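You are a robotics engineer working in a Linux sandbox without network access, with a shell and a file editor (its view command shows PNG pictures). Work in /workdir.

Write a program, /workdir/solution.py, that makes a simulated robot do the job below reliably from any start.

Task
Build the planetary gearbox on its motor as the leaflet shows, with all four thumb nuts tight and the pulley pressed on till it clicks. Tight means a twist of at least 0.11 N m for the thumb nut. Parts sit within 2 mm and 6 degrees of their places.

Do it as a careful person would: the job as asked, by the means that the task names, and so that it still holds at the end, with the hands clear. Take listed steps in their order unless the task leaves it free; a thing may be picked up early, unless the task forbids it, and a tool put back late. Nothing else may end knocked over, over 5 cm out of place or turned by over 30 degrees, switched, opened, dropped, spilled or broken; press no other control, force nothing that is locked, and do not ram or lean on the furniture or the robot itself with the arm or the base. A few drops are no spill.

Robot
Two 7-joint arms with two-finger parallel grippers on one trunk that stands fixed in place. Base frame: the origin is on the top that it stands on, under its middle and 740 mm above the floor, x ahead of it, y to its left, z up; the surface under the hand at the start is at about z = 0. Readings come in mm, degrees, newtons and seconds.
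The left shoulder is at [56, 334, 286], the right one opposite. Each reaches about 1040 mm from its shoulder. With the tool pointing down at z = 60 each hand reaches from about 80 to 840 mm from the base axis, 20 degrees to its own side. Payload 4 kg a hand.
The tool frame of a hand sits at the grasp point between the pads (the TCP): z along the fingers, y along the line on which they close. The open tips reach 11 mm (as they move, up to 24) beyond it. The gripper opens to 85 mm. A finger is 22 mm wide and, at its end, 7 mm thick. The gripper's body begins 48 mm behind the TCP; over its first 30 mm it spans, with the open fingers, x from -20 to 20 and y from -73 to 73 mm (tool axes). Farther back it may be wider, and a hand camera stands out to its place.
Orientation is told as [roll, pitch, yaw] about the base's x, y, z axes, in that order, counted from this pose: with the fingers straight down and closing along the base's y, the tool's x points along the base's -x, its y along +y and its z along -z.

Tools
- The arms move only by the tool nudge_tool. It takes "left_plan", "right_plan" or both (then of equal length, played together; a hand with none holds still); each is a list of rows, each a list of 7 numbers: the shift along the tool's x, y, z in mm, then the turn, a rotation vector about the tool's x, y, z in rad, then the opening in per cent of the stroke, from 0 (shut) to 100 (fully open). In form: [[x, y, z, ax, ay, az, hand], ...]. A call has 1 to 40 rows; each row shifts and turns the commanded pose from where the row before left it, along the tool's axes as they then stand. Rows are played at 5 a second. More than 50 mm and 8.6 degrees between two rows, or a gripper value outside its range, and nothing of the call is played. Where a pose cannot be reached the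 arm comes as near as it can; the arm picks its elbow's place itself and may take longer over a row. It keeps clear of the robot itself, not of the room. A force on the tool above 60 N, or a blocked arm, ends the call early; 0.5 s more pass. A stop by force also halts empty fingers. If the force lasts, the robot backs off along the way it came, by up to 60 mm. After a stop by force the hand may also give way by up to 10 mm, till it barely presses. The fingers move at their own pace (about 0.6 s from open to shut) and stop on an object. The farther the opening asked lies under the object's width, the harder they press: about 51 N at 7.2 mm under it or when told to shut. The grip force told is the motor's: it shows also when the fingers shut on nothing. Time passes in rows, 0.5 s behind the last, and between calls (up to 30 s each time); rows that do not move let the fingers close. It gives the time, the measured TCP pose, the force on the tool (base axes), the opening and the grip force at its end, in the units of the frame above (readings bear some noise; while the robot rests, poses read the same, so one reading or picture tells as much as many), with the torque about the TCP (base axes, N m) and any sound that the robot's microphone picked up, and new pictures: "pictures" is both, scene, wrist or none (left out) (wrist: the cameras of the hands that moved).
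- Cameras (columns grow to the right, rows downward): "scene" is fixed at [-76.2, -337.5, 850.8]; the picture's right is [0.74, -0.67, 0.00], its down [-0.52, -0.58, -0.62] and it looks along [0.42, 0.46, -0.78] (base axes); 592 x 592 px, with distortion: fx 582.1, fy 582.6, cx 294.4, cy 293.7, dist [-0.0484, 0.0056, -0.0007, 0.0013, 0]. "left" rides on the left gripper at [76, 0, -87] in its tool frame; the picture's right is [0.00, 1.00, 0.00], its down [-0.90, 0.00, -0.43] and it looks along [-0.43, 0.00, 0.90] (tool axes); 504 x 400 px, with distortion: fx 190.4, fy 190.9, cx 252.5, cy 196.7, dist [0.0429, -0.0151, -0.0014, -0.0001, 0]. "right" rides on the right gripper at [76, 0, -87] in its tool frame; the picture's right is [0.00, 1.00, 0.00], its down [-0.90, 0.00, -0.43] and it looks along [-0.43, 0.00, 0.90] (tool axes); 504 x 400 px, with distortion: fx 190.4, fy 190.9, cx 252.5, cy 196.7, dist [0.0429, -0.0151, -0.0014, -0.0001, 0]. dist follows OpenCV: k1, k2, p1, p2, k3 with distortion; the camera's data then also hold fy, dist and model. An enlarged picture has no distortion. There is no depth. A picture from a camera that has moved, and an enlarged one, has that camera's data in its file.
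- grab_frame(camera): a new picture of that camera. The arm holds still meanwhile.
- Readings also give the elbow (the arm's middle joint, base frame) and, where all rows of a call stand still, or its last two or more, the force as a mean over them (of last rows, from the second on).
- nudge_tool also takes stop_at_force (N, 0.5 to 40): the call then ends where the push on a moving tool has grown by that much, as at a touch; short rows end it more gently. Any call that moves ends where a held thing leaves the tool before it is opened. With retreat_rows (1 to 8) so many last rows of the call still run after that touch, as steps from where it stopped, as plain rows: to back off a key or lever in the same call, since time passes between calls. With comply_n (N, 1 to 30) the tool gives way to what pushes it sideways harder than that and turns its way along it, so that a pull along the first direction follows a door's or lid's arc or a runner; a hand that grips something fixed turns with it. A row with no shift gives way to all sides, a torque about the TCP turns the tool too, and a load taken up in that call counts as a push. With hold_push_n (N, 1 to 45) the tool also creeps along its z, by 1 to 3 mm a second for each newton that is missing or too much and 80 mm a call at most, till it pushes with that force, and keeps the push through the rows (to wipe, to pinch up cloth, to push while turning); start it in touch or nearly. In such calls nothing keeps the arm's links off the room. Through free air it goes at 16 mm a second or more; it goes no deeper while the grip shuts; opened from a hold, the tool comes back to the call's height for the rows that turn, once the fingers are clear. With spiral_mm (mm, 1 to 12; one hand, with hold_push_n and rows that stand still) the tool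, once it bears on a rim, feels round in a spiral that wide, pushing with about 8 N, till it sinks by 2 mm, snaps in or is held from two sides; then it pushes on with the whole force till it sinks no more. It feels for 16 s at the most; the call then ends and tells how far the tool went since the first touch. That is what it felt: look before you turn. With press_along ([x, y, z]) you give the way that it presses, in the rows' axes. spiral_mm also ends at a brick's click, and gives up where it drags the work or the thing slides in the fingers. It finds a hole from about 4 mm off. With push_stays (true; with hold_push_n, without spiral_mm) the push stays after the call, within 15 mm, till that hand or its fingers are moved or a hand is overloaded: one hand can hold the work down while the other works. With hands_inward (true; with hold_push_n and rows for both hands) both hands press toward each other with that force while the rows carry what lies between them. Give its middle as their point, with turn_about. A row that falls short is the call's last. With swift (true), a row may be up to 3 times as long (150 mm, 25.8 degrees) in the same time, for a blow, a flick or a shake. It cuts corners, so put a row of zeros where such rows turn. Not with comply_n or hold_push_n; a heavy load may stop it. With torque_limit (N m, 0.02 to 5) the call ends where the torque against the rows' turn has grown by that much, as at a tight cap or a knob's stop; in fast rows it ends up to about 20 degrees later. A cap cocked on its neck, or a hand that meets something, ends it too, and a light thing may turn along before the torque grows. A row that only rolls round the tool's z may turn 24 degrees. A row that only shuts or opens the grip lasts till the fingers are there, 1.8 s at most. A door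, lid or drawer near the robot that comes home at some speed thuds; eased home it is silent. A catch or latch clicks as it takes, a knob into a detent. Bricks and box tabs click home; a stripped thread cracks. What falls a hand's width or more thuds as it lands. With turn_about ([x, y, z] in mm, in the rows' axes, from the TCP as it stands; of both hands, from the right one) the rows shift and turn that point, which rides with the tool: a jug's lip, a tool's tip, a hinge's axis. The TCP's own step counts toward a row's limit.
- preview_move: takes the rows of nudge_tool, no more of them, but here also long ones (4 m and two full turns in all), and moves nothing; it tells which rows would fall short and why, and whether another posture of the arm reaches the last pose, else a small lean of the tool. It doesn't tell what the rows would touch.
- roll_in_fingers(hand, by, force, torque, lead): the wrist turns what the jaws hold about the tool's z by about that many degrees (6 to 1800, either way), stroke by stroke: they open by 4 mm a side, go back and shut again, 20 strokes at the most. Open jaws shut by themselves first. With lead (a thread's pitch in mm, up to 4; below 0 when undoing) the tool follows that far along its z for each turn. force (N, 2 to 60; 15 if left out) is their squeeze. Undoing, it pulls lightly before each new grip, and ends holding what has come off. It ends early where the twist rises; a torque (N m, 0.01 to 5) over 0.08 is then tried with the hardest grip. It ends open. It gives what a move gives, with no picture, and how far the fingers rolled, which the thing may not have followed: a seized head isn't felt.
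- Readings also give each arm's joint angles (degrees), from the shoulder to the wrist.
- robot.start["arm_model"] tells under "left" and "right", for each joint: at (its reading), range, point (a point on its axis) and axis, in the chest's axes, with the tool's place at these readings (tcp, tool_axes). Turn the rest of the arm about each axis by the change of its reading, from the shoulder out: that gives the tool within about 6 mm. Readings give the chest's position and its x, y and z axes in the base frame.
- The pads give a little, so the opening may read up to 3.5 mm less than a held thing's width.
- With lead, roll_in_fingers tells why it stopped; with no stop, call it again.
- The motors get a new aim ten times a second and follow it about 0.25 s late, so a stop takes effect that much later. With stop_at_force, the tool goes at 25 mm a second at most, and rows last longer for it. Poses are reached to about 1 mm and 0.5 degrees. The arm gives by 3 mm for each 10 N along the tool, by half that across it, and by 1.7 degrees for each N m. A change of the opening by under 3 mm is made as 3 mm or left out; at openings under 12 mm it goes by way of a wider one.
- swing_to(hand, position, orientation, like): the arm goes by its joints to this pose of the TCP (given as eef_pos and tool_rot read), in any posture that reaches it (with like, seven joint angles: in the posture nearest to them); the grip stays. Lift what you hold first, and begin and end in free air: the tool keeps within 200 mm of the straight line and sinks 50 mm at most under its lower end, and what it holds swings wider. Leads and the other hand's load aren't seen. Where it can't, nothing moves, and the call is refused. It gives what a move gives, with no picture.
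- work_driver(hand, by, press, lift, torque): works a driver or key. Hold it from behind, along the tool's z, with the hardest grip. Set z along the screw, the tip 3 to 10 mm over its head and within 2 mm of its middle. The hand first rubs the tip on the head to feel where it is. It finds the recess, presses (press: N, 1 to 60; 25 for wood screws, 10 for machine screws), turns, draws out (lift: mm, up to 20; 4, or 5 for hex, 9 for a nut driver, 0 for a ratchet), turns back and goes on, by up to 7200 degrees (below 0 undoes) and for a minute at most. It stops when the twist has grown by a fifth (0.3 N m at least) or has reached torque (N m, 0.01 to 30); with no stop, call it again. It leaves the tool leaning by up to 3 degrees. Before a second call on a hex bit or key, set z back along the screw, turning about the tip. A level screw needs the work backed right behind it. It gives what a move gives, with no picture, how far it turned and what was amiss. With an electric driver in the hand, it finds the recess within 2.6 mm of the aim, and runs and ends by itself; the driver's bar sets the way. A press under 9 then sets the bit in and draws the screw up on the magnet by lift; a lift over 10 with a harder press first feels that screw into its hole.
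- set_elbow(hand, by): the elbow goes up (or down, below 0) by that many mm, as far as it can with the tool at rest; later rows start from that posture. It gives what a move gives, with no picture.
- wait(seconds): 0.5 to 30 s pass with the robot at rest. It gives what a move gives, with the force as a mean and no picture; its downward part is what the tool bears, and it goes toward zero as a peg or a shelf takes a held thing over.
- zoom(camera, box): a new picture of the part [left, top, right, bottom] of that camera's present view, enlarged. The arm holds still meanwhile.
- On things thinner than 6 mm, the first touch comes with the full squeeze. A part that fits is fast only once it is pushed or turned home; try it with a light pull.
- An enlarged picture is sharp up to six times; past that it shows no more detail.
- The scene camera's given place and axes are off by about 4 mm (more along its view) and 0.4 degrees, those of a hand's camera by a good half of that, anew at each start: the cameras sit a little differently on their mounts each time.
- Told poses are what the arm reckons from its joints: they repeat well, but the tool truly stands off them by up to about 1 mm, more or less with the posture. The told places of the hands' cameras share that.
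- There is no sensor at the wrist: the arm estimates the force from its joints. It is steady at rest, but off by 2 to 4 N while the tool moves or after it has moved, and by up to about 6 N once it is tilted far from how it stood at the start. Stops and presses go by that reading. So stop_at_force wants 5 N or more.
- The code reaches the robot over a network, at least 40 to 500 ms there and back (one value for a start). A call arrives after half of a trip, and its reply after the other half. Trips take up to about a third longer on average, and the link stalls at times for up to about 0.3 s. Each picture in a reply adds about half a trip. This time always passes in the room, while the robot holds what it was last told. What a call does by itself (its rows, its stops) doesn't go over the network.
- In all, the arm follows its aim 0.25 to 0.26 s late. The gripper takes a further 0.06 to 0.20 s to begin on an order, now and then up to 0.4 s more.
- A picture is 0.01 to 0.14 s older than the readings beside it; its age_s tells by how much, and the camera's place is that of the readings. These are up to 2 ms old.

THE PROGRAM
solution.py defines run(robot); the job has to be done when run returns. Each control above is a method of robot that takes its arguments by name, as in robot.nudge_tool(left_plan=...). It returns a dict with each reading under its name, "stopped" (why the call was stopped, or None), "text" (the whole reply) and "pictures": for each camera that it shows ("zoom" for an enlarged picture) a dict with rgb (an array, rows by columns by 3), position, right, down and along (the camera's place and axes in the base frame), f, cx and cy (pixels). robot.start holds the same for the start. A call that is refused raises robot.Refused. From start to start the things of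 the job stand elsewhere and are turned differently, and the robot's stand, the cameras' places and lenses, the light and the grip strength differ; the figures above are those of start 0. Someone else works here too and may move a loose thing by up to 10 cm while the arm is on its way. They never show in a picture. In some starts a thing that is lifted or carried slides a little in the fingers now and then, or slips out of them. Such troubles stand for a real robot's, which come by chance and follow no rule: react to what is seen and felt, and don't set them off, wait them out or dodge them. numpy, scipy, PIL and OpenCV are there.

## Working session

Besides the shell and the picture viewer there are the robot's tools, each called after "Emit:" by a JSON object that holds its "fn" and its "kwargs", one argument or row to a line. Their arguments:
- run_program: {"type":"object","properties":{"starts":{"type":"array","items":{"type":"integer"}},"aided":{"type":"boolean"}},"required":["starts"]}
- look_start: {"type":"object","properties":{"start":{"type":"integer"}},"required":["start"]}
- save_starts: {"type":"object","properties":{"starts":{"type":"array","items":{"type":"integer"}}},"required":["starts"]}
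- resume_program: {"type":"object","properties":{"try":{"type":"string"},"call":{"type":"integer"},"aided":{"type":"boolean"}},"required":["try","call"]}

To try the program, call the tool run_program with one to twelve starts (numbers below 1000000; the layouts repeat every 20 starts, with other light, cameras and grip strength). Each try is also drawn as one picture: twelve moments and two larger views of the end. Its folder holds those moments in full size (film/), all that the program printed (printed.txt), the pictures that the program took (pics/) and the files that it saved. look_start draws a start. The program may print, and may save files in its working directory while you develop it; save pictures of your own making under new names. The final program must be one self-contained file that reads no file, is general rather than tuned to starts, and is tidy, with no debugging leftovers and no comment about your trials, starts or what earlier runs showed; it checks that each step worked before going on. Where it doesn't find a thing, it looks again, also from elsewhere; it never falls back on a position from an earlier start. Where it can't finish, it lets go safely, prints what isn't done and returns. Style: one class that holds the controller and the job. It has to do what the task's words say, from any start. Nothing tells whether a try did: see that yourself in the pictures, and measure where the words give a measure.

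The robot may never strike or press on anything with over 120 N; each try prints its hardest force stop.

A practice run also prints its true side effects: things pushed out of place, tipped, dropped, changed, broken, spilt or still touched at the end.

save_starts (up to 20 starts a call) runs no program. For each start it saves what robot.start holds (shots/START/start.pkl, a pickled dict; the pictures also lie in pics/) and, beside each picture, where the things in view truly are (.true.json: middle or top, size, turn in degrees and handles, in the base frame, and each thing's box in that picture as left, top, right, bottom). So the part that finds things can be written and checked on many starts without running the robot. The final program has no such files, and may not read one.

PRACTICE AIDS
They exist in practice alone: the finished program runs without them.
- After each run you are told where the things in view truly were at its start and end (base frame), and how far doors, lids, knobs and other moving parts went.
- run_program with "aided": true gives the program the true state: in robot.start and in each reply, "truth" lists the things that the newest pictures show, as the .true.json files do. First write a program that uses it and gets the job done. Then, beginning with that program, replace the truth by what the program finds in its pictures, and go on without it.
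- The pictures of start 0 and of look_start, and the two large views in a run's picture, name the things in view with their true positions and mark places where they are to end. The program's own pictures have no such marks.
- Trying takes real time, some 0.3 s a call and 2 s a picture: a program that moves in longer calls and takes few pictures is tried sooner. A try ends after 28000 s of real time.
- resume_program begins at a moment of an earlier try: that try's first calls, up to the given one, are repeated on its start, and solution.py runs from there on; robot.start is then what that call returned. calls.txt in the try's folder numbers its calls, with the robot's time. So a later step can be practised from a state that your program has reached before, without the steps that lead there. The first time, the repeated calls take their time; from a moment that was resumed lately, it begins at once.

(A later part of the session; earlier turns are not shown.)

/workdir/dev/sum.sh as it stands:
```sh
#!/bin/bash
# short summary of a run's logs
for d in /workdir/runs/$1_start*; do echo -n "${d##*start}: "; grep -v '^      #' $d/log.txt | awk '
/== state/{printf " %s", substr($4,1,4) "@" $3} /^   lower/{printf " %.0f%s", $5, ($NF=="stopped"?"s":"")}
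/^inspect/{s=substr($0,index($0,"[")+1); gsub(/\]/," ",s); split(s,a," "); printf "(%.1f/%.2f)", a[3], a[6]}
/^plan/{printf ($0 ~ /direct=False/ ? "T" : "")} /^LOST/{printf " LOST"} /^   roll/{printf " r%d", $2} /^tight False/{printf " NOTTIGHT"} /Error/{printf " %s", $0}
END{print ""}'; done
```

Emit:
{"fn": "run_program", "kwargs": {
  "starts": [0,2,3,4,6,7,9,10],
  "aided": true
}}

```text
start 0: the program ran to its end; ended at 1566 s after 494 calls; force stops 0; side effects: none; picture: runs/020_start0/film.png
truly, at the start (base frame, mm): sun gear middle [308.0, 227.0, 9.0], turned -111.0 degrees; planet carrier middle [219.0, 263.0, 14.0], turned 12.0 degrees; ring gear middle [185.0, 27.0, 9.0], turned -80.0 degrees; planet gear middle [299.0, 356.0, 9.0], turned 60.0 degrees; planet gear middle [157.0, 220.0, 9.0], turned -6.0 degrees; planet gear middle [140.0, 106.0, 9.0], turned 160.0 degrees; output plate middle [384.0, 122.0, 17.0], turned 25.0 degrees; gearbox cover middle [448.0, 14.0, 12.0], turned -66.0 degrees; output bearing middle [310.0, -65.0, 15.0], turned -90.0 degrees; thumb nut middle [363.0, -43.0, 7.0], turned 51.0 degrees; thumb nut middle [442.0, -112.0, 7.0], turned 33.0 degrees; thumb nut middle [144.0, -154.0, 7.0], turned 62.0 degrees; thumb nut middle [291.0, -254.0, 7.0], turned -21.0 degrees; belt pulley middle [337.0, -160.0, 9.0], turned -161.0 degrees; leaflet middle [616.0, 22.0, 133.0], turned -90.0 degrees
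truly, at the end (base frame, mm): sun gear middle [320.0, 60.0, 65.0], turned -83.0 degrees; planet carrier middle [320.0, 60.0, 64.0], turned 31.0 degrees; ring gear middle [320.0, 60.0, 58.0], turned 0.0 degrees; planet gear middle [336.0, 60.0, 65.0], turned 81.0 degrees; output plate middle [320.0, 60.0, 90.0], turned -89.0 degrees; gearbox cover middle [320.0, 60.0, 78.0], turned 0.0 degrees; output bearing middle [320.0, 60.0, 87.0], turned -81.0 degrees; thumb nut middle [344.0, 36.0, 96.0], turned 0.0 degrees; thumb nut middle [296.0, 36.0, 96.0], turned 22.0 degrees; thumb nut middle [296.0, 84.0, 96.0], turned -147.0 degrees; thumb nut middle [344.0, 84.0, 96.0], turned 12.0 degrees; belt pulley middle [320.0, 60.0, 100.0], turned 169.0 degrees

start 2: the program ran to its end; ended at 1614 s after 515 calls; force stops 1, the hardest at 60 N; side effects: none; picture: runs/020_start2/film.png
truly, at the start (base frame, mm): sun gear middle [477.0, 157.0, 9.0], turned 46.0 degrees; planet carrier middle [429.0, -81.0, 14.0], turned 65.0 degrees; ring gear middle [373.0, 373.0, 9.0], turned -32.0 degrees; planet gear middle [368.0, 147.0, 9.0], turned -64.0 degrees; planet gear middle [178.0, 309.0, 9.0], turned -101.0 degrees; planet gear middle [447.0, 16.0, 9.0], turned -29.0 degrees; output plate middle [477.0, 265.0, 17.0], turned 159.0 degrees; gearbox cover middle [216.0, 28.0, 12.0], turned -1.0 degrees; output bearing middle [310.0, -115.0, 15.0], turned -90.0 degrees; thumb nut middle [287.0, -259.0, 7.0], turned 123.0 degrees; thumb nut middle [357.0, -247.0, 7.0], turned -92.0 degrees; thumb nut middle [455.0, 95.0, 7.0], turned 6.0 degrees; thumb nut middle [270.0, -174.0, 7.0], turned 61.0 degrees; belt pulley middle [401.0, 67.0,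 9.0], turned 119.0 degrees; leaflet middle [608.0, -19.0, 133.0], turned -92.0 degrees
truly, at the end (base frame, mm): sun gear middle [320.0, 10.0, 65.0], turned 82.0 degrees; planet carrier middle [320.0, 10.0, 64.0], turned 39.0 degrees; ring gear middle [320.0, 10.0, 58.0], turned -90.0 degrees; planet gear middle [310.0, 22.0, 65.0], turned -119.0 degrees; planet gear middle [315.0, -5.0, 65.0], turned 118.0 degrees; planet gear middle [336.0, 12.0, 65.0], turned -1.0 degrees; output plate middle [320.0, 10.0, 90.0], turned 158.0 degrees; gearbox cover middle [320.0, 10.0, 78.0], turned 180.0 degrees; output bearing middle [320.0, 10.0, 87.0], turned -51.0 degrees; thumb nut middle [296.0, -14.0, 96.0], turned 131.0 degrees; thumb nut middle [344.0, 34.0, 96.0], turned -72.0 degrees; thumb nut middle [344.0, -14.0, 96.0], turned -33.0 degrees; thumb nut middle [296.0, 34.0, 96.0], turned 45.0 degrees; belt pulley middle [320.0, 10.0, 100.0], turned 124.0 degrees

start 3: the program ran to its end; ended at 609 s after 415 calls; force stops 0; side effects: none; picture: runs/020_start3/film.png
truly, at the start (base frame, mm): sun gear middle [219.0, -225.0, 9.0], turned 57.0 degrees; planet carrier middle [191.0, -110.0, 14.0], turned -165.0 degrees; ring gear middle [276.0, 285.0, 9.0], turned 110.0 degrees; planet gear middle [396.0, 146.0, 9.0], turned -135.0 degrees; planet gear middle [321.0, 13.0, 9.0], turned 74.0 degrees; planet gear middle [408.0, -52.0, 9.0], turned -50.0 degrees; output plate middle [100.0, 137.0, 17.0], turned 68.0 degrees; gearbox cover middle [369.0, -291.0, 12.0], turned -51.0 degrees; output bearing middle [310.0, -215.0, 15.0], turned -90.0 degrees; thumb nut middle [387.0, -155.0, 7.0], turned 41.0 degrees; thumb nut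 middle [243.0, -413.0, 7.0], turned 25.0 degrees; thumb nut middle [318.0, -402.0, 7.0], turned 93.0 degrees; thumb nut middle [452.0, -81.0, 7.0], turned 16.0 degrees; belt pulley middle [448.0, -248.0, 9.0], turned -84.0 degrees; leaflet middle [608.0, -136.0, 133.0], turned -89.0 degrees
truly, at the end (base frame, mm): sun gear middle [320.0, -90.0, 65.0], turned 73.0 degrees; planet carrier middle [320.0, -90.0, 64.0], turned 150.0 degrees; ring gear middle [320.0, -90.0, 59.0], turned 0.0 degrees; planet gear middle [312.0, -77.0, 65.0], turned -159.0 degrees; planet gear middle [315.0, -99.0, 84.0], turned -37.0 degrees; planet gear middle [335.0, -90.0, 65.0], turned -38.0 degrees; output plate middle [100.0, 137.0, 17.0], turned 68.0 degrees; gearbox cover middle [369.0, -291.0, 12.0], turned -51.0 degrees; output bearing middle [310.0, -215.0, 15.0], turned -90.0 degrees; thumb nut middle [387.0, -155.0, 7.0], turned 41.0 degrees; thumb nut middle [243.0, -413.0, 7.0], turned 25.0 degrees; thumb nut middle [318.0, -402.0, 7.0], turned 93.0 degrees; thumb nut middle [452.0, -81.0, 7.0], turned 16.0 degrees; belt pulley middle [448.0, -248.0, 9.0], turned -84.0 degrees; leaflet middle [608.0, -136.0, 133.0], turned -89.0 degrees
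RuntimeError: the planet cannot be taken

start 4: the program ran to its end; ended at 1588 s after 497 calls; force stops 0; side effects: none; picture: runs/020_start4/film.png
truly, at the start (base frame, mm): sun gear middle [144.0, 290.0, 9.0], turned 142.0 degrees; planet carrier middle [126.0, 154.0, 14.0], turned -12.0 degrees; ring gear middle [309.0, 252.0, 9.0], turned 97.0 degrees; planet gear middle [233.0, 298.0, 9.0], turned 166.0 degrees; planet gear middle [394.0, 34.0, 9.0], turned 81.0 degrees; planet gear middle [143.0, 80.0, 9.0], turned -89.0 degrees; output plate middle [394.0, 215.0, 17.0], turned 31.0 degrees; gearbox cover middle [342.0, -62.0, 12.0], turned -11.0 degrees; output bearing middle [260.0, -65.0, 15.0], turned -90.0 degrees; thumb nut middle [145.0, -34.0, 7.0], turned -12.0 degrees; thumb nut middle [290.0, -141.0, 7.0], turned 67.0 degrees; thumb nut middle [410.0, 150.0, 7.0], turned 15.0 degrees; thumb nut middle [256.0, -191.0, 7.0], turned -134.0 degrees; belt pulley middle [172.0, 36.0, 9.0], turned 125.0 degrees; leaflet middle [559.0, 60.0, 133.0], turned -90.0 degrees
truly, at the end (base frame, mm): sun gear middle [270.0, 60.0, 65.0], turned 93.0 degrees; planet carrier middle [270.0, 60.0, 64.0], turned 155.0 degrees; ring gear middle [270.0, 60.0, 59.0], turned 0.0 degrees; planet gear middle [264.0, 45.0, 65.0], turned 16.0 degrees; planet gear middle [261.0, 73.0, 65.0], turned 163.0 degrees; planet gear middle [286.0, 61.0, 65.0], turned -168.0 degrees; output plate middle [270.0, 60.0, 90.0], turned 35.0 degrees; gearbox cover middle [270.0, 60.0, 78.0], turned 0.0 degrees; output bearing middle [270.0, 60.0, 87.0], turned -78.0 degrees; thumb nut middle [246.0, 84.0, 96.0], turned -69.0 degrees; thumb nut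 middle [246.0, 36.0, 96.0], turned 20.0 degrees; thumb nut middle [294.0, 36.0, 96.0], turned -18.0 degrees; thumb nut middle [294.0, 84.0, 96.0], turned -62.0 degrees; belt pulley middle [270.0, 60.0, 100.0], turned 166.0 degrees

start 6: the program ran to its end; ended at 181 s after 87 calls; force stops 0; side effects: none; picture: runs/020_start6/film.png
truly, at the start (base frame, mm): sun gear middle [360.0, -275.0, 9.0], turned -85.0 degrees; planet carrier middle [187.0, 44.0, 14.0], turned -100.0 degrees; ring gear middle [261.0, -108.0, 9.0], turned 91.0 degrees; planet gear middle [320.0, -61.0, 9.0], turned 80.0 degrees; planet gear middle [240.0, -205.0, 9.0], turned 152.0 degrees; planet gear middle [397.0, 108.0, 9.0], turned 41.0 degrees; output plate middle [209.0, 168.0, 17.0], turned -98.0 degrees; gearbox cover middle [238.0, -402.0, 12.0], turned -40.0 degrees; output bearing middle [310.0, -315.0, 15.0], turned -90.0 degrees; thumb nut middle [432.0, -255.0, 7.0], turned -140.0 degrees; thumb nut middle [373.0, -441.0, 7.0], turned -123.0 degrees; thumb nut middle [314.0, 0.0, 7.0], turned -171.0 degrees; thumb nut middle [159.0, -269.0, 7.0], turned 102.0 degrees; leaflet middle [610.0, -136.0, 133.0], turned -88.0 degrees; spacer middle [430.0, -760.0, 9.0], turned -90.0 degrees; pinion middle [240.0, -715.0, 4.0], turned -90.0 degrees
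truly, at the end (base frame, mm): sun gear middle [317.0, -237.0, 12.0], turned -150.0 degrees; planet carrier middle [187.0, 44.0, 14.0], turned -100.0 degrees; ring gear middle [261.0, -108.0, 9.0], turned 91.0 degrees; planet gear middle [320.0, -61.0, 9.0], turned 80.0 degrees; planet gear middle [240.0, -205.0, 9.0], turned 152.0 degrees; planet gear middle [397.0, 108.0, 9.0], turned 41.0 degrees; output plate middle [209.0, 168.0, 17.0], turned -98.0 degrees; gearbox cover middle [238.0, -402.0, 12.0], turned -40.0 degrees; output bearing middle [310.0, -315.0, 15.0], turned -90.0 degrees; thumb nut middle [432.0, -255.0, 7.0], turned -140.0 degrees; thumb nut middle [373.0, -441.0, 7.0], turned -123.0 degrees; thumb nut middle [314.0, 0.0, 7.0], turned -171.0 degrees; thumb nut middle [159.0, -269.0, 7.0], turned 102.0 degrees; belt pulley middle [124.0, -447.0, 9.0], turned -150.0 degrees
RuntimeError: no sun is to be seen

start 7: the program ran to its end; ended at 1526 s after 451 calls; force stops 0; side effects: none; picture: runs/020_start7/film.png
truly, at the start (base frame, mm): sun gear middle [483.0, -19.0, 9.0], turned 169.0 degrees; planet carrier middle [409.0, 47.0, 14.0], turned 142.0 degrees; ring gear middle [231.0, 168.0, 9.0], turned -101.0 degrees; planet gear middle [187.0, -149.0, 9.0], turned -61.0 degrees; planet gear middle [296.0, 40.0, 9.0], turned 66.0 degrees; planet gear middle [476.0, 161.0, 9.0], turned -4.0 degrees; output plate middle [215.0, 28.0, 17.0], turned 145.0 degrees; gearbox cover middle [160.0, -274.0, 12.0], turned 116.0 degrees; output bearing middle [310.0, -165.0, 15.0], turned -90.0 degrees; thumb nut middle [245.0, -146.0, 7.0], turned -101.0 degrees; thumb nut middle [245.0, -63.0, 7.0], turned 134.0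 degrees; thumb nut middle [356.0, -218.0, 7.0], turned -3.0 degrees; thumb nut middle [455.0, -111.0, 7.0], turned 142.0 degrees; belt pulley middle [369.0, -346.0, 9.0], turned -119.0 degrees; leaflet middle [616.0, -1.0, 133.0], turned -90.0 degrees
truly, at the end (base frame, mm): sun gear middle [320.0, -40.0, 65.0], turned 154.0 degrees; planet carrier middle [320.0, -40.0, 64.0], turned 148.0 degrees; ring gear middle [320.0, -40.0, 59.0], turned -90.0 degrees; planet gear middle [336.0, -40.0, 65.0], turned -44.0 degrees; planet gear middle [312.0, -53.0, 65.0], turned -76.0 degrees; output plate middle [321.0, -40.0, 90.0], turned 149.0 degrees; gearbox cover middle [320.0, -40.0, 78.0], turned 0.0 degrees; output bearing middle [320.0, -40.0, 87.0], turned -77.0 degrees; thumb nut middle [296.0, -16.0, 96.0], turned -113.0 degrees; thumb nut middle [344.0, -64.0, 96.0], turned -154.0 degrees; thumb nut middle [344.0, -16.0, 96.0], turned 5.0 degrees; thumb nut middle [296.0, -64.0, 96.0], turned 137.0 degrees; belt pulley middle [321.0, -40.0, 100.0], turned -115.0 degrees

start 9: the program ran to its end; ended at 1718 s after 489 calls; force stops 0; side effects: none; picture: runs/020_start9/film.png
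truly, at the start (base frame, mm): sun gear middle [372.0, 325.0, 9.0], turned 37.0 degrees; planet carrier middle [318.0, 463.0, 14.0], turned 53.0 degrees; ring gear middle [279.0, 286.0, 9.0], turned 17.0 degrees; planet gear middle [332.0, 373.0, 9.0], turned -164.0 degrees; planet gear middle [354.0, 223.0, 9.0], turned 112.0 degrees; planet gear middle [397.0, 202.0, 9.0], turned -62.0 degrees; output plate middle [389.0, 3.0, 17.0], turned -76.0 degrees; gearbox cover middle [374.0, -147.0, 12.0], turned -94.0 degrees; output bearing middle [260.0, -15.0, 15.0], turned -90.0 degrees; thumb nut middle [360.0, 78.0, 7.0], turned 127.0 degrees; thumb nut middle [205.0, 102.0, 7.0], turned -91.0 degrees; thumb nut middle [362.0, -63.0, 7.0], turned 179.0 degrees; thumb nut middle [109.0, 143.0, 7.0], turned 13.0 degrees; belt pulley middle [200.0, 38.0, 9.0], turned -87.0 degrees; leaflet middle [561.0, 115.0, 133.0], turned -90.0 degrees
truly, at the end (base frame, mm): sun gear middle [270.0, 110.0, 65.0], turned -23.0 degrees; planet carrier middle [270.0, 110.0, 64.0], turned -93.0 degrees; ring gear middle [270.0, 110.0, 59.0], turned 0.0 degrees; planet gear middle [261.0, 97.0, 65.0], turned 57.0 degrees; planet gear middle [263.0, 124.0, 65.0], turned -3.0 degrees; planet gear middle [286.0, 109.0, 65.0], turned -3.0 degrees; output plate middle [270.0, 110.0, 90.0], turned -93.0 degrees; gearbox cover middle [270.0, 110.0, 78.0], turned 0.0 degrees; output bearing middle [270.0, 110.0, 87.0], turned -76.0 degrees; thumb nut middle [294.0, 134.0, 96.0], turned 167.0 degrees; thumb nut middle [294.0, 86.0, 96.0], turned 169.0 degrees; thumb nut middle [246.0, 86.0, 96.0], turned 127.0 degrees; thumb nut middle [246.0, 134.0, 96.0], turned -60.0 degrees; belt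 pulley middle [270.0, 110.0, 100.0], turned 13.0 degrees

start 10: the program ran to its end; ended at 1529 s after 483 calls; force stops 0; side effects: none; picture: runs/020_start10/film.png
truly, at the start (base frame, mm): sun gear middle [268.0, -65.0, 9.0], turned 71.0 degrees; planet carrier middle [168.0, 205.0, 14.0], turned 54.0 degrees; ring gear middle [326.0, 293.0, 9.0], turned 167.0 degrees; planet gear middle [421.0, 246.0, 9.0], turned -4.0 degrees; planet gear middle [430.0, 47.0, 9.0], turned -121.0 degrees; planet gear middle [326.0, 128.0, 9.0], turned -169.0 degrees; output plate middle [406.0, 117.0, 17.0], turned -95.0 degrees; gearbox cover middle [433.0, -46.0, 12.0], turned 102.0 degrees; output bearing middle [310.0, -115.0, 15.0], turned -90.0 degrees; thumb nut middle [280.0, -283.0, 7.0], turned 149.0 degrees; thumb nut middle [202.0, -287.0, 7.0], turned -29.0 degrees; thumb nut middle [369.0, -158.0, 7.0], turned -141.0 degrees; thumb nut middle [243.0, -25.0, 7.0], turned 137.0 degrees; belt pulley middle [206.0, 94.0, 9.0], turned 162.0 degrees; leaflet middle [609.0, 10.0, 133.0], turned -90.0 degrees
truly, at the end (base frame, mm): sun gear middle [320.0, 10.0, 65.0], turned 30.0 degrees; ring gear middle [320.0, 10.0, 59.0], turned -90.0 degrees; planet gear middle [312.0, -3.0, 65.0], turned -130.0 degrees; planet gear middle [336.0, 10.0, 65.0], turned 170.0 degrees; planet gear middle [312.0, 24.0, 65.0], turned -102.0 degrees; output plate middle [320.0, 11.0, 90.0], turned -92.0 degrees; gearbox cover middle [320.0, 10.0, 78.0], turned 180.0 degrees; output bearing middle [320.0, 10.0, 87.0], turned -80.0 degrees; thumb nut middle [296.0, -14.0, 96.0], turned 171.0 degrees; thumb nut middle [296.0, 34.0, 96.0], turned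 26.0 degrees; thumb nut middle [344.0, 34.0, 96.0], turned 166.0 degrees; thumb nut middle [344.0, -14.0, 96.0], turned 53.0 degrees; belt pulley middle [320.0, 11.0, 100.0], turned 168.0 degrees
```

```bash
/workdir/dev/sum.sh 020
```

```text
0:  sun@38 56(0.3/0.72) carr@60T 50s(0.5/0.73) ring@100 50(0.6/0.64) plan@124T 56(1.7/0.65) plan@164 56(1.1/0.70) plan@188T 56(-0.2/0.59) plat@229 73(0.3/0.77) cove@251 67(-0.7/0.67) bear@273 101 100 100(21.3/0.59)(1.5/0.71) nut@312T 94 r920 r900 r322 r2(1.2/0.73) nut@358 95 r930 r900 r322 r41 r90 r2(1.1/0.78) nut@394 95 r950 r900 r295 r90 r47 r1(0.9/0.75) nut@431 95 r940 r900 r321 r2(1.2/0.75) pull@459 105s 105s 93(1.3/0.76)(0.3/0.72) end@494
10:  sun@38 56(2.2/0.70) carr@60T 50(-0.4/0.74) ring@100 50(0.0/0.64) plan@125 56(1.7/0.71) plan@148 67s 67s 58(0.9/0.69) plan@186 67s 67s 67s(0.8/0.67) plat@214 73(-0.0/0.79) cove@236 67(-0.7/0.75) bear@258 100 101 100(19.0/0.72)(0.9/0.76) nut@296 95 r890 r900 r380 r1(0.3/0.72) nut@324T 95 r940 r900 r297 r34 r1(1.0/0.73) nut@374T 95 r970 r900 r297 r90 r2(0.9/0.81) nut@423 95 r990 r900 r270 r2(1.1/0.79) pull@451 93(2.1/0.64)(0.7/0.70) end@483
2:  sun@38 56(0.2/0.68) carr@61 50(-0.3/0.76) ring@83 50(0.4/0.67) plan@107 56(0.5/0.68) plan@130 71s 71s 70s(17.7/0.54) 74s LOST(3.8/0.63) LOST(-0.8/0.72) plan@194T 56(0.3/0.66) plat@234 73(0.3/0.83) cove@256 67(-0.5/0.76) bear@278 100 100(21.4/0.66)(-0.7/0.73) nut@317 95s r930 r900 r322 r11 r90 r90 r90 NOTTIGHT(0.6/0.75) nut@358T 95s r940 r900 r295 r90 r90 r90 r2(0.9/0.74) nut@415 95s r940 r900 r322 r2(0.8/0.73) nut@444 95s r930 r900 r322 r63 r90 r58 r63 NOTTIGHT(0.9/0.74) pull@484 93(1.2/0.76)(0.2/0.73) end@515
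3:  sun@38T 56(0.9/0.69) carr@77 50(-0.3/0.68) ring@100T 50(0.2/0.63) plan@141 56(1.1/0.67) plan@164 LOST 56(0.0/0.64) plan@201 73s 73s 74s(-2.5/0.38)     raise RuntimeError(f"the {goal.kind} cannot be taken") RuntimeError: the planet cannot be taken end@415
4:  sun@38TT 56(0.4/0.73) carr@85 50(0.4/0.75) ring@108T 53s(0.6/0.64) plan@150 LOST 56(0.7/0.75) plan@188 56(0.2/0.73) plan@211T 56(0.1/0.74) plat@252 73(-0.1/0.85) cove@274 67(-0.7/0.79) bear@296 100 99(19.2/0.85)(-0.4/0.91) nut@331 95 r900 r900 r476 r1(0.9/0.78) nut@359 LOST 95 r910 r900 r322 r2(1.1/0.80) nut@401 95s r960 r900 r303 r60 r2(1.1/0.77) nut@433 95 r940 r900 r321 r11 r1(1.2/0.82) pull@465 93(1.8/0.72)(0.3/0.80) end@497
6:  sun@38 LOST(-1.4/0.24)     raise RuntimeError(f"no {name} is to be seen") RuntimeError: no sun is to be seen end@87
7:  sun@38 56(0.6/0.64) carr@60 50(0.1/0.73) ring@82T 50(0.2/0.66) plan@123 56(1.0/0.69) plan@146 56(-0.9/0.64) plan@170 56(0.6/0.62) plat@193 73(-0.0/0.74) cove@215T 67(-0.6/0.76) bear@255 101 101 100(18.4/0.74)(0.3/0.80) nut@293 95 r940 r900 r322 r2(1.1/0.68) nut@321 95s r950 r900 r296 r2(0.8/0.69) nut@349 95 r940 r900 r328 r90 r2(1.0/0.61) nut@382 95 r930 r890 r329 r17 r2(1.4/0.74) pull@414 104s 105s 93(1.5/0.82)(0.4/0.84) end@451
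9:  sun@48 56(0.0/0.67) carr@71 51s(-0.3/0.74) ring@93T LOST 50(-0.1/0.64) plan@133 56(1.2/0.68) plan@156 71s 72s 71s(8.0/0.66) 71s 72s 71s(16.2/0.59) 76s 73s 72s(0.4/0.58) plan@235 56(0.7/0.66) plat@258 73(-0.2/0.76) cove@280 67s(-1.4/0.76) bear@302 99(19.1/0.57)(-0.7/0.75) nut@336 95s r1010 r900 r245 r2(1.1/0.75) nut@364 95s r920 r900 r322 r2(0.9/0.72) nut@392 95s r940 r900 r322 r90 r2(1.1/0.74) nut@425 95s r970 r890 r296 r2(0.7/0.76) pull@453 104s 106s 92(2.2/0.69)(0.7/0.76) end@489
```

```bash
cd /workdir/runs; grep 'ring teeth' 020_start*/log.txt | cut -c10- | paste -sd' '; grep -h 'measure carrier' 020_start{2,3,9,10}/log.txt | cut -c16-; echo; for s in 2 3 4 6 9; do grep -B2 '^LOST' 020_start$s/log.txt | grep '^      #\|^LOST' | cut -c1-200; done; grep -h 'roll_' 020_start2/log.txt | sed -n 1,8p | cut -c1-230;  grep -h 'N\b.*stopped\|above' 020_start2/log.txt | cut -c1-250 | head -3
```

```text
0/log.txt:ring teeth 2.50 0.11 10/log.txt:ring teeth -0.18 0.11 2/log.txt:ring teeth -0.09 0.11 3/log.txt:ring teeth 2.71 0.11 4/log.txt:ring teeth 2.69 0.10 7/log.txt:ring teeth -0.03 0.11 9/log.txt:ring teeth 2.64 0.11
 [-0.03  0.09 50.  ] 0.18 0.77
 [ 0.08 -0.01 50.01] 2.86 0.71
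 [ 0.12  0.04 50.01] 8.84 0.66
 [-0.04 -0.04 50.01] 9.18 0.59
 [ 0.35 -0.04 50.  ] 0.46 0.79
 [-0.02  0.04 50.01] 1.17 0.67
 [ 0.05 -0.   50.01] 0.58 0.70
 [ 0.12  0.12 50.  ] 0.43 0.75
 [ 0.03  0.25 50.01] -1.18 0.71
 [-0.1   0.44 50.01] -3.34 0.70
 [-0.15  0.32 50.01] -3.76 0.63
 [-0.1  -0.51 50.  ] 0.25 0.75
 [-0.62 -0.03 50.01] -1.91 0.74
 [-0.13  0.01 50.01] -0.54 0.73
 [-0.   -0.11 50.02] -1.90 0.60

      #175 t288 nudge l [310.3, 24.1, 113.1] [-0.3, -0.3, 140.8] F[0.2, -1.6, -1.6] w5.8/0 J[51, 27, 0, 112, 0, 41, -12] {'stop_at_force': 15} stopped in row 2 (left hand): the held thing left the too
LOST planet [310.3  24.1 113.1]
      #189 t310 nudge r [306.5, 24.8, 105.7] [0.1, -0.1, -33.1] F[3.6, -0.6, -0.5] w6.7/0 J[53, 31, -2, 106, 2, 43, 90]  stopped in row 3 (right hand): the held thing left the tool; the commanded pose
LOST planet [306.5  24.8 105.7]
      #176 t307 nudge l [319.4, 15.7, 168.0] [0.0, 0.0, 122.0] F[-0.5, 2.2, 1.7] w6.1/0 J[48, 23, -3, 106, 1, 51, 6]  stopped in row 6 (left hand): the held thing left the tool; the commanded pose is 
LOST planet [319.4  15.7 168. ]
      #162 t304 nudge l [395.0, 31.6, 62.5] [0.0, 0.0, 134.3] F[0.1, -0.5, 0.1] w6.0/0 J[41, 37, -1, 105, 1, 38, 4]  stopped in row 1 (left hand): the held thing left the tool; the commanded pose is n
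LOST planet [395.   31.6  62.5]
      #371 t828 nudge l [289.0, -140.9, 107.7] [0.0, 0.2, 114.9] F[0.7, -0.9, 1.9] w12.4/0 J[64, 40, -1, 87, 1, 53, 1]  stopped in row 3 (left hand): the held thing left the tool; the commanded pose i
LOST nut [ 289.  -140.9  107.7]
      #50 t127 nudge r [359.8, -275.1, 191.2] [0.0, -0.1, 151.9] F[-1.2, 0.1, -1.9] w11.2/37 J[11, 9, 1, 121, 0, 50, -38]   
      #51 t129 swing r [339.1, -220.4, 190.3] [0.1, 0.0, 179.1] F[-1.2, 0.7, -0.5] w4.5/0 J[21, 8, 0, 122, 0, 50, -22]  stopped (right hand): the held thing left the tool; the commanded pose is now th
LOST sun [ 339.1 -220.4  190.3]
      #106 t250 swing l [401.0, 315.2, 189.8] [-0.3, -13.6, -149.8] F[-1.1, 0.5, 0.4] w60.1/31 J[-3, 21, 0, 105, -7, 66, -24]   
      #107 t252 nudge l [401.3, 315.6, 39.6] [0.0, -13.4, -150.0] F[-0.6, 1.3, 3.9] w51.7/0 J[-4, 38, 0, 114, -9, 40, -19]  stopped in row 7 (left hand): the held thing left the tool; the commanded po
LOST ring [401.3 315.6  39.6]
      #337 t596 roll_ r [344.9, 34.9, 119.6] [0.1, 0.4, 22.5] F[2.0, 0.0, 0.0] w29.1/0 J[84, 41, 52, 100, -38, 58, -175] {'by': 1800, 'force': 15, 'torque': 0.13, 'lead': 0.8}  
      #338 t666 roll_ r [346.0, 35.1, 116.9] [0.8, 0.8, 22.4] F[3.3, -0.5, -0.1] w29.1/0 J[82, 41, 50, 100, -38, 58, -175] {'by': 1800, 'force': 15, 'torque': 0.13, 'lead': 0.8}  
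      #339 t704 roll_ r [345.0, 34.2, 116.2] [0.4, -0.8, 108.1] F[3.1, 0.8, 1.3] w29.1/0 J[67, 34, 24, 100, -19, 50, -106] {'by': 1800, 'force': 15, 'torque': 0.13, 'lead': 0.8} the twist at the wrist rose to the torque asked for 
      #343 t724 roll_ r [345.2, 35.3, 117.6] [0.0, -0.2, -145.0] F[2.8, -0.7, 0.2] w29.1/0 J[54, 33, 3, 99, -2, 48, -14] {'by': 90, 'force': 15, 'torque': 0.2, 'lead': 0.8} the twist at the wrist rose to the torque asked for 
      #347 t738 roll_ r [344.6, 35.2, 118.0] [0.1, 0.1, 142.7] F[2.1, -1.3, 0.2] w29.1/0 J[63, 34, 16, 99, -11, 49, -79] {'by': 90, 'force': 15, 'torque': 0.2, 'lead': 0.8}  
      #351 t753 roll_ r [344.6, 34.9, 117.4] [0.3, 0.0, 143.0] F[1.5, -2.2, 0.2] w29.1/0 J[64, 34, 18, 99, -13, 49, -78] {'by': 90, 'force': 15, 'torque': 0.2, 'lead': 0.8}  
      #355 t770 roll_ r [344.7, 34.7, 117.6] [-0.1, -0.1, 142.7] F[2.1, -1.1, 1.3] w29.1/0 J[62, 33, 16, 100, -12, 49, -79] {'by': 90, 'force': 15, 'torque': 0.2, 'lead': 0.8}  
      #394 t882 roll_ r [296.9, -13.1, 119.5] [0.3, 0.4, 12.7] F[1.1, -0.3, -0.4] w29.1/0 J[96, 40, 66, 113, -44, 57, -175] {'by': 1800, 'force': 15, 'torque': 0.13, 'lead': 0.8}  
```

```bash
cd /workdir/runs; awk '/== state 201/{p=1} p' 020_start3/log.txt | grep -v '^      #' | sed -n 1,32p | cut -c1-160; ls 020_start3/v2[0-3]*.jpg | paste -sd' '; ls 020_start9/v1[5-9]*.jpg | paste -sd' '; ls 020_start6/v05*.jpg | paste -sd' '
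```

```text
== state 201 planet
plan planet [322.58  19.    -0.01] namespace(hand='left', turned=np.float64(280.0), tilt=0, offset=2, direct=True, cost=np.float64(0.06856943911991044))
check planet [316.87  29.99  -0.01] 32.62 0.25 0.71 spill 0.00
      true planet [320.0, 24.0, 10.0] yaw 30.00 tilt 90 [-4.0, 24.0]
check planet [317.53  27.75  -0.01] 37.23 0.23 0.88 spill 0.00
      true planet [320.0, 24.0, 10.0] yaw 30.00 tilt 90 [-4.0, 24.0]
plan planet [320.11  28.16  -0.  ] namespace(hand='right', turned=np.float64(40.0), tilt=0, offset=-2, direct=True, cost=np.float64(0.500047426405358))
check planet [318.99  27.83  -0.  ] 32.22 0.27 1.00 spill 0.00
      true planet [320.0, 24.0, 10.0] yaw 30.00 tilt 90 [-4.0, 24.0]
check planet [319.49  26.61  -0.  ] 27.39 0.29 1.00 spill 0.00
      true planet [320.0, 24.0, 10.0] yaw 30.00 tilt 90 [-4.0, 24.0]
take planet off [ 0.1  -0.27  0.24]
grip 17.30 44.10
plan planet [318.97  32.14  -0.  ] namespace(hand='right', turned=np.float64(40.0), tilt=0, offset=-2, direct=True, cost=np.float64(0.5000047897160228))
check planet [324.03  34.29  -0.01] 10.59 0.26 0.92 spill 0.00
      true planet [320.0, 27.0, 10.0] yaw 38.00 tilt 90 [-3.0, 23.0]
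check planet [325.6   35.55  -0.01] 16.59 0.29 0.92 spill 0.00
      true planet [320.0, 27.0, 10.0] yaw 38.00 tilt 90 [-3.0, 23.0]
take planet off [0.34 0.38 0.44]
grip 17.90 43.40
plan planet [304.41  20.45  -0.01] namespace(hand='right', turned=np.float64(40.0), tilt=0, offset=-2, direct=True, cost=np.float64(0.5000882110225549))
check planet [307.4   29.74  -0.01] 48.40 0.30 0.71 spill 0.00
      true planet [309.0, 20.0, 10.0] yaw 3.00 tilt 116 [-5.0, 25.0]
check planet [308.48  32.73  -0.01] 43.15 0.27 0.58 spill 0.00
      true planet [309.0, 20.0, 10.0] yaw 3.00 tilt 116 [-5.0, 25.0]
take planet off [ 1.73  1.35 -3.47]
grip 7.70 25.00
plan planet [319.4   25.19  -0.02] namespace(hand='right', turned=np.float64(40.0), tilt=0, offset=-2, direct=True, cost=np.float64(1.993817567190036e-05))
check planet [311.48  16.98  -0.02] 43.80 0.26 0.58 spill 0.00
      true planet [314.0, 23.0, 10.0] yaw -24.00 tilt 90 [-4.0, 25.0]
check planet [312.7   20.69  -0.02] 13.11 0.28 1.00 spill 0.00
      true planet [314.0, 23.0, 10.0] yaw -24.00 tilt 90 [-4.0, 25.0]
020_start3/v200.jpg 020_start3/v201.jpg 020_start3/v205.jpg 020_start3/v207.jpg 020_start3/v209.jpg 020_start3/v212.jpg 020_start3/v213.jpg 020_start3/v214.jpg 020_start3/v215.jpg 020_start3/v218.jpg 020_start3/v219.jpg 020_start3/v220.jpg 020_start3/v221.jpg 020_start3/v225.jpg 020_start3/v227.jpg 020_start3/v233.jpg 020_start3/v236.jpg 020_start3/v237.jpg 020_start3/v238.jpg 020_start3/v239.jpg
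020_start9/v155.jpg 020_start9/v156.jpg 020_start9/v160.jpg 020_start9/v162.jpg 020_start9/v167.jpg 020_start9/v172.jpg 020_start9/v182.jpg 020_start9/v186.jpg 020_start9/v188.jpg 020_start9/v193.jpg 020_start9/v198.jpg
020_start6/v053.jpg 020_start6/v054.jpg 020_start6/v057.jpg 020_start6/v058.jpg 020_start6/v059.jpg
```

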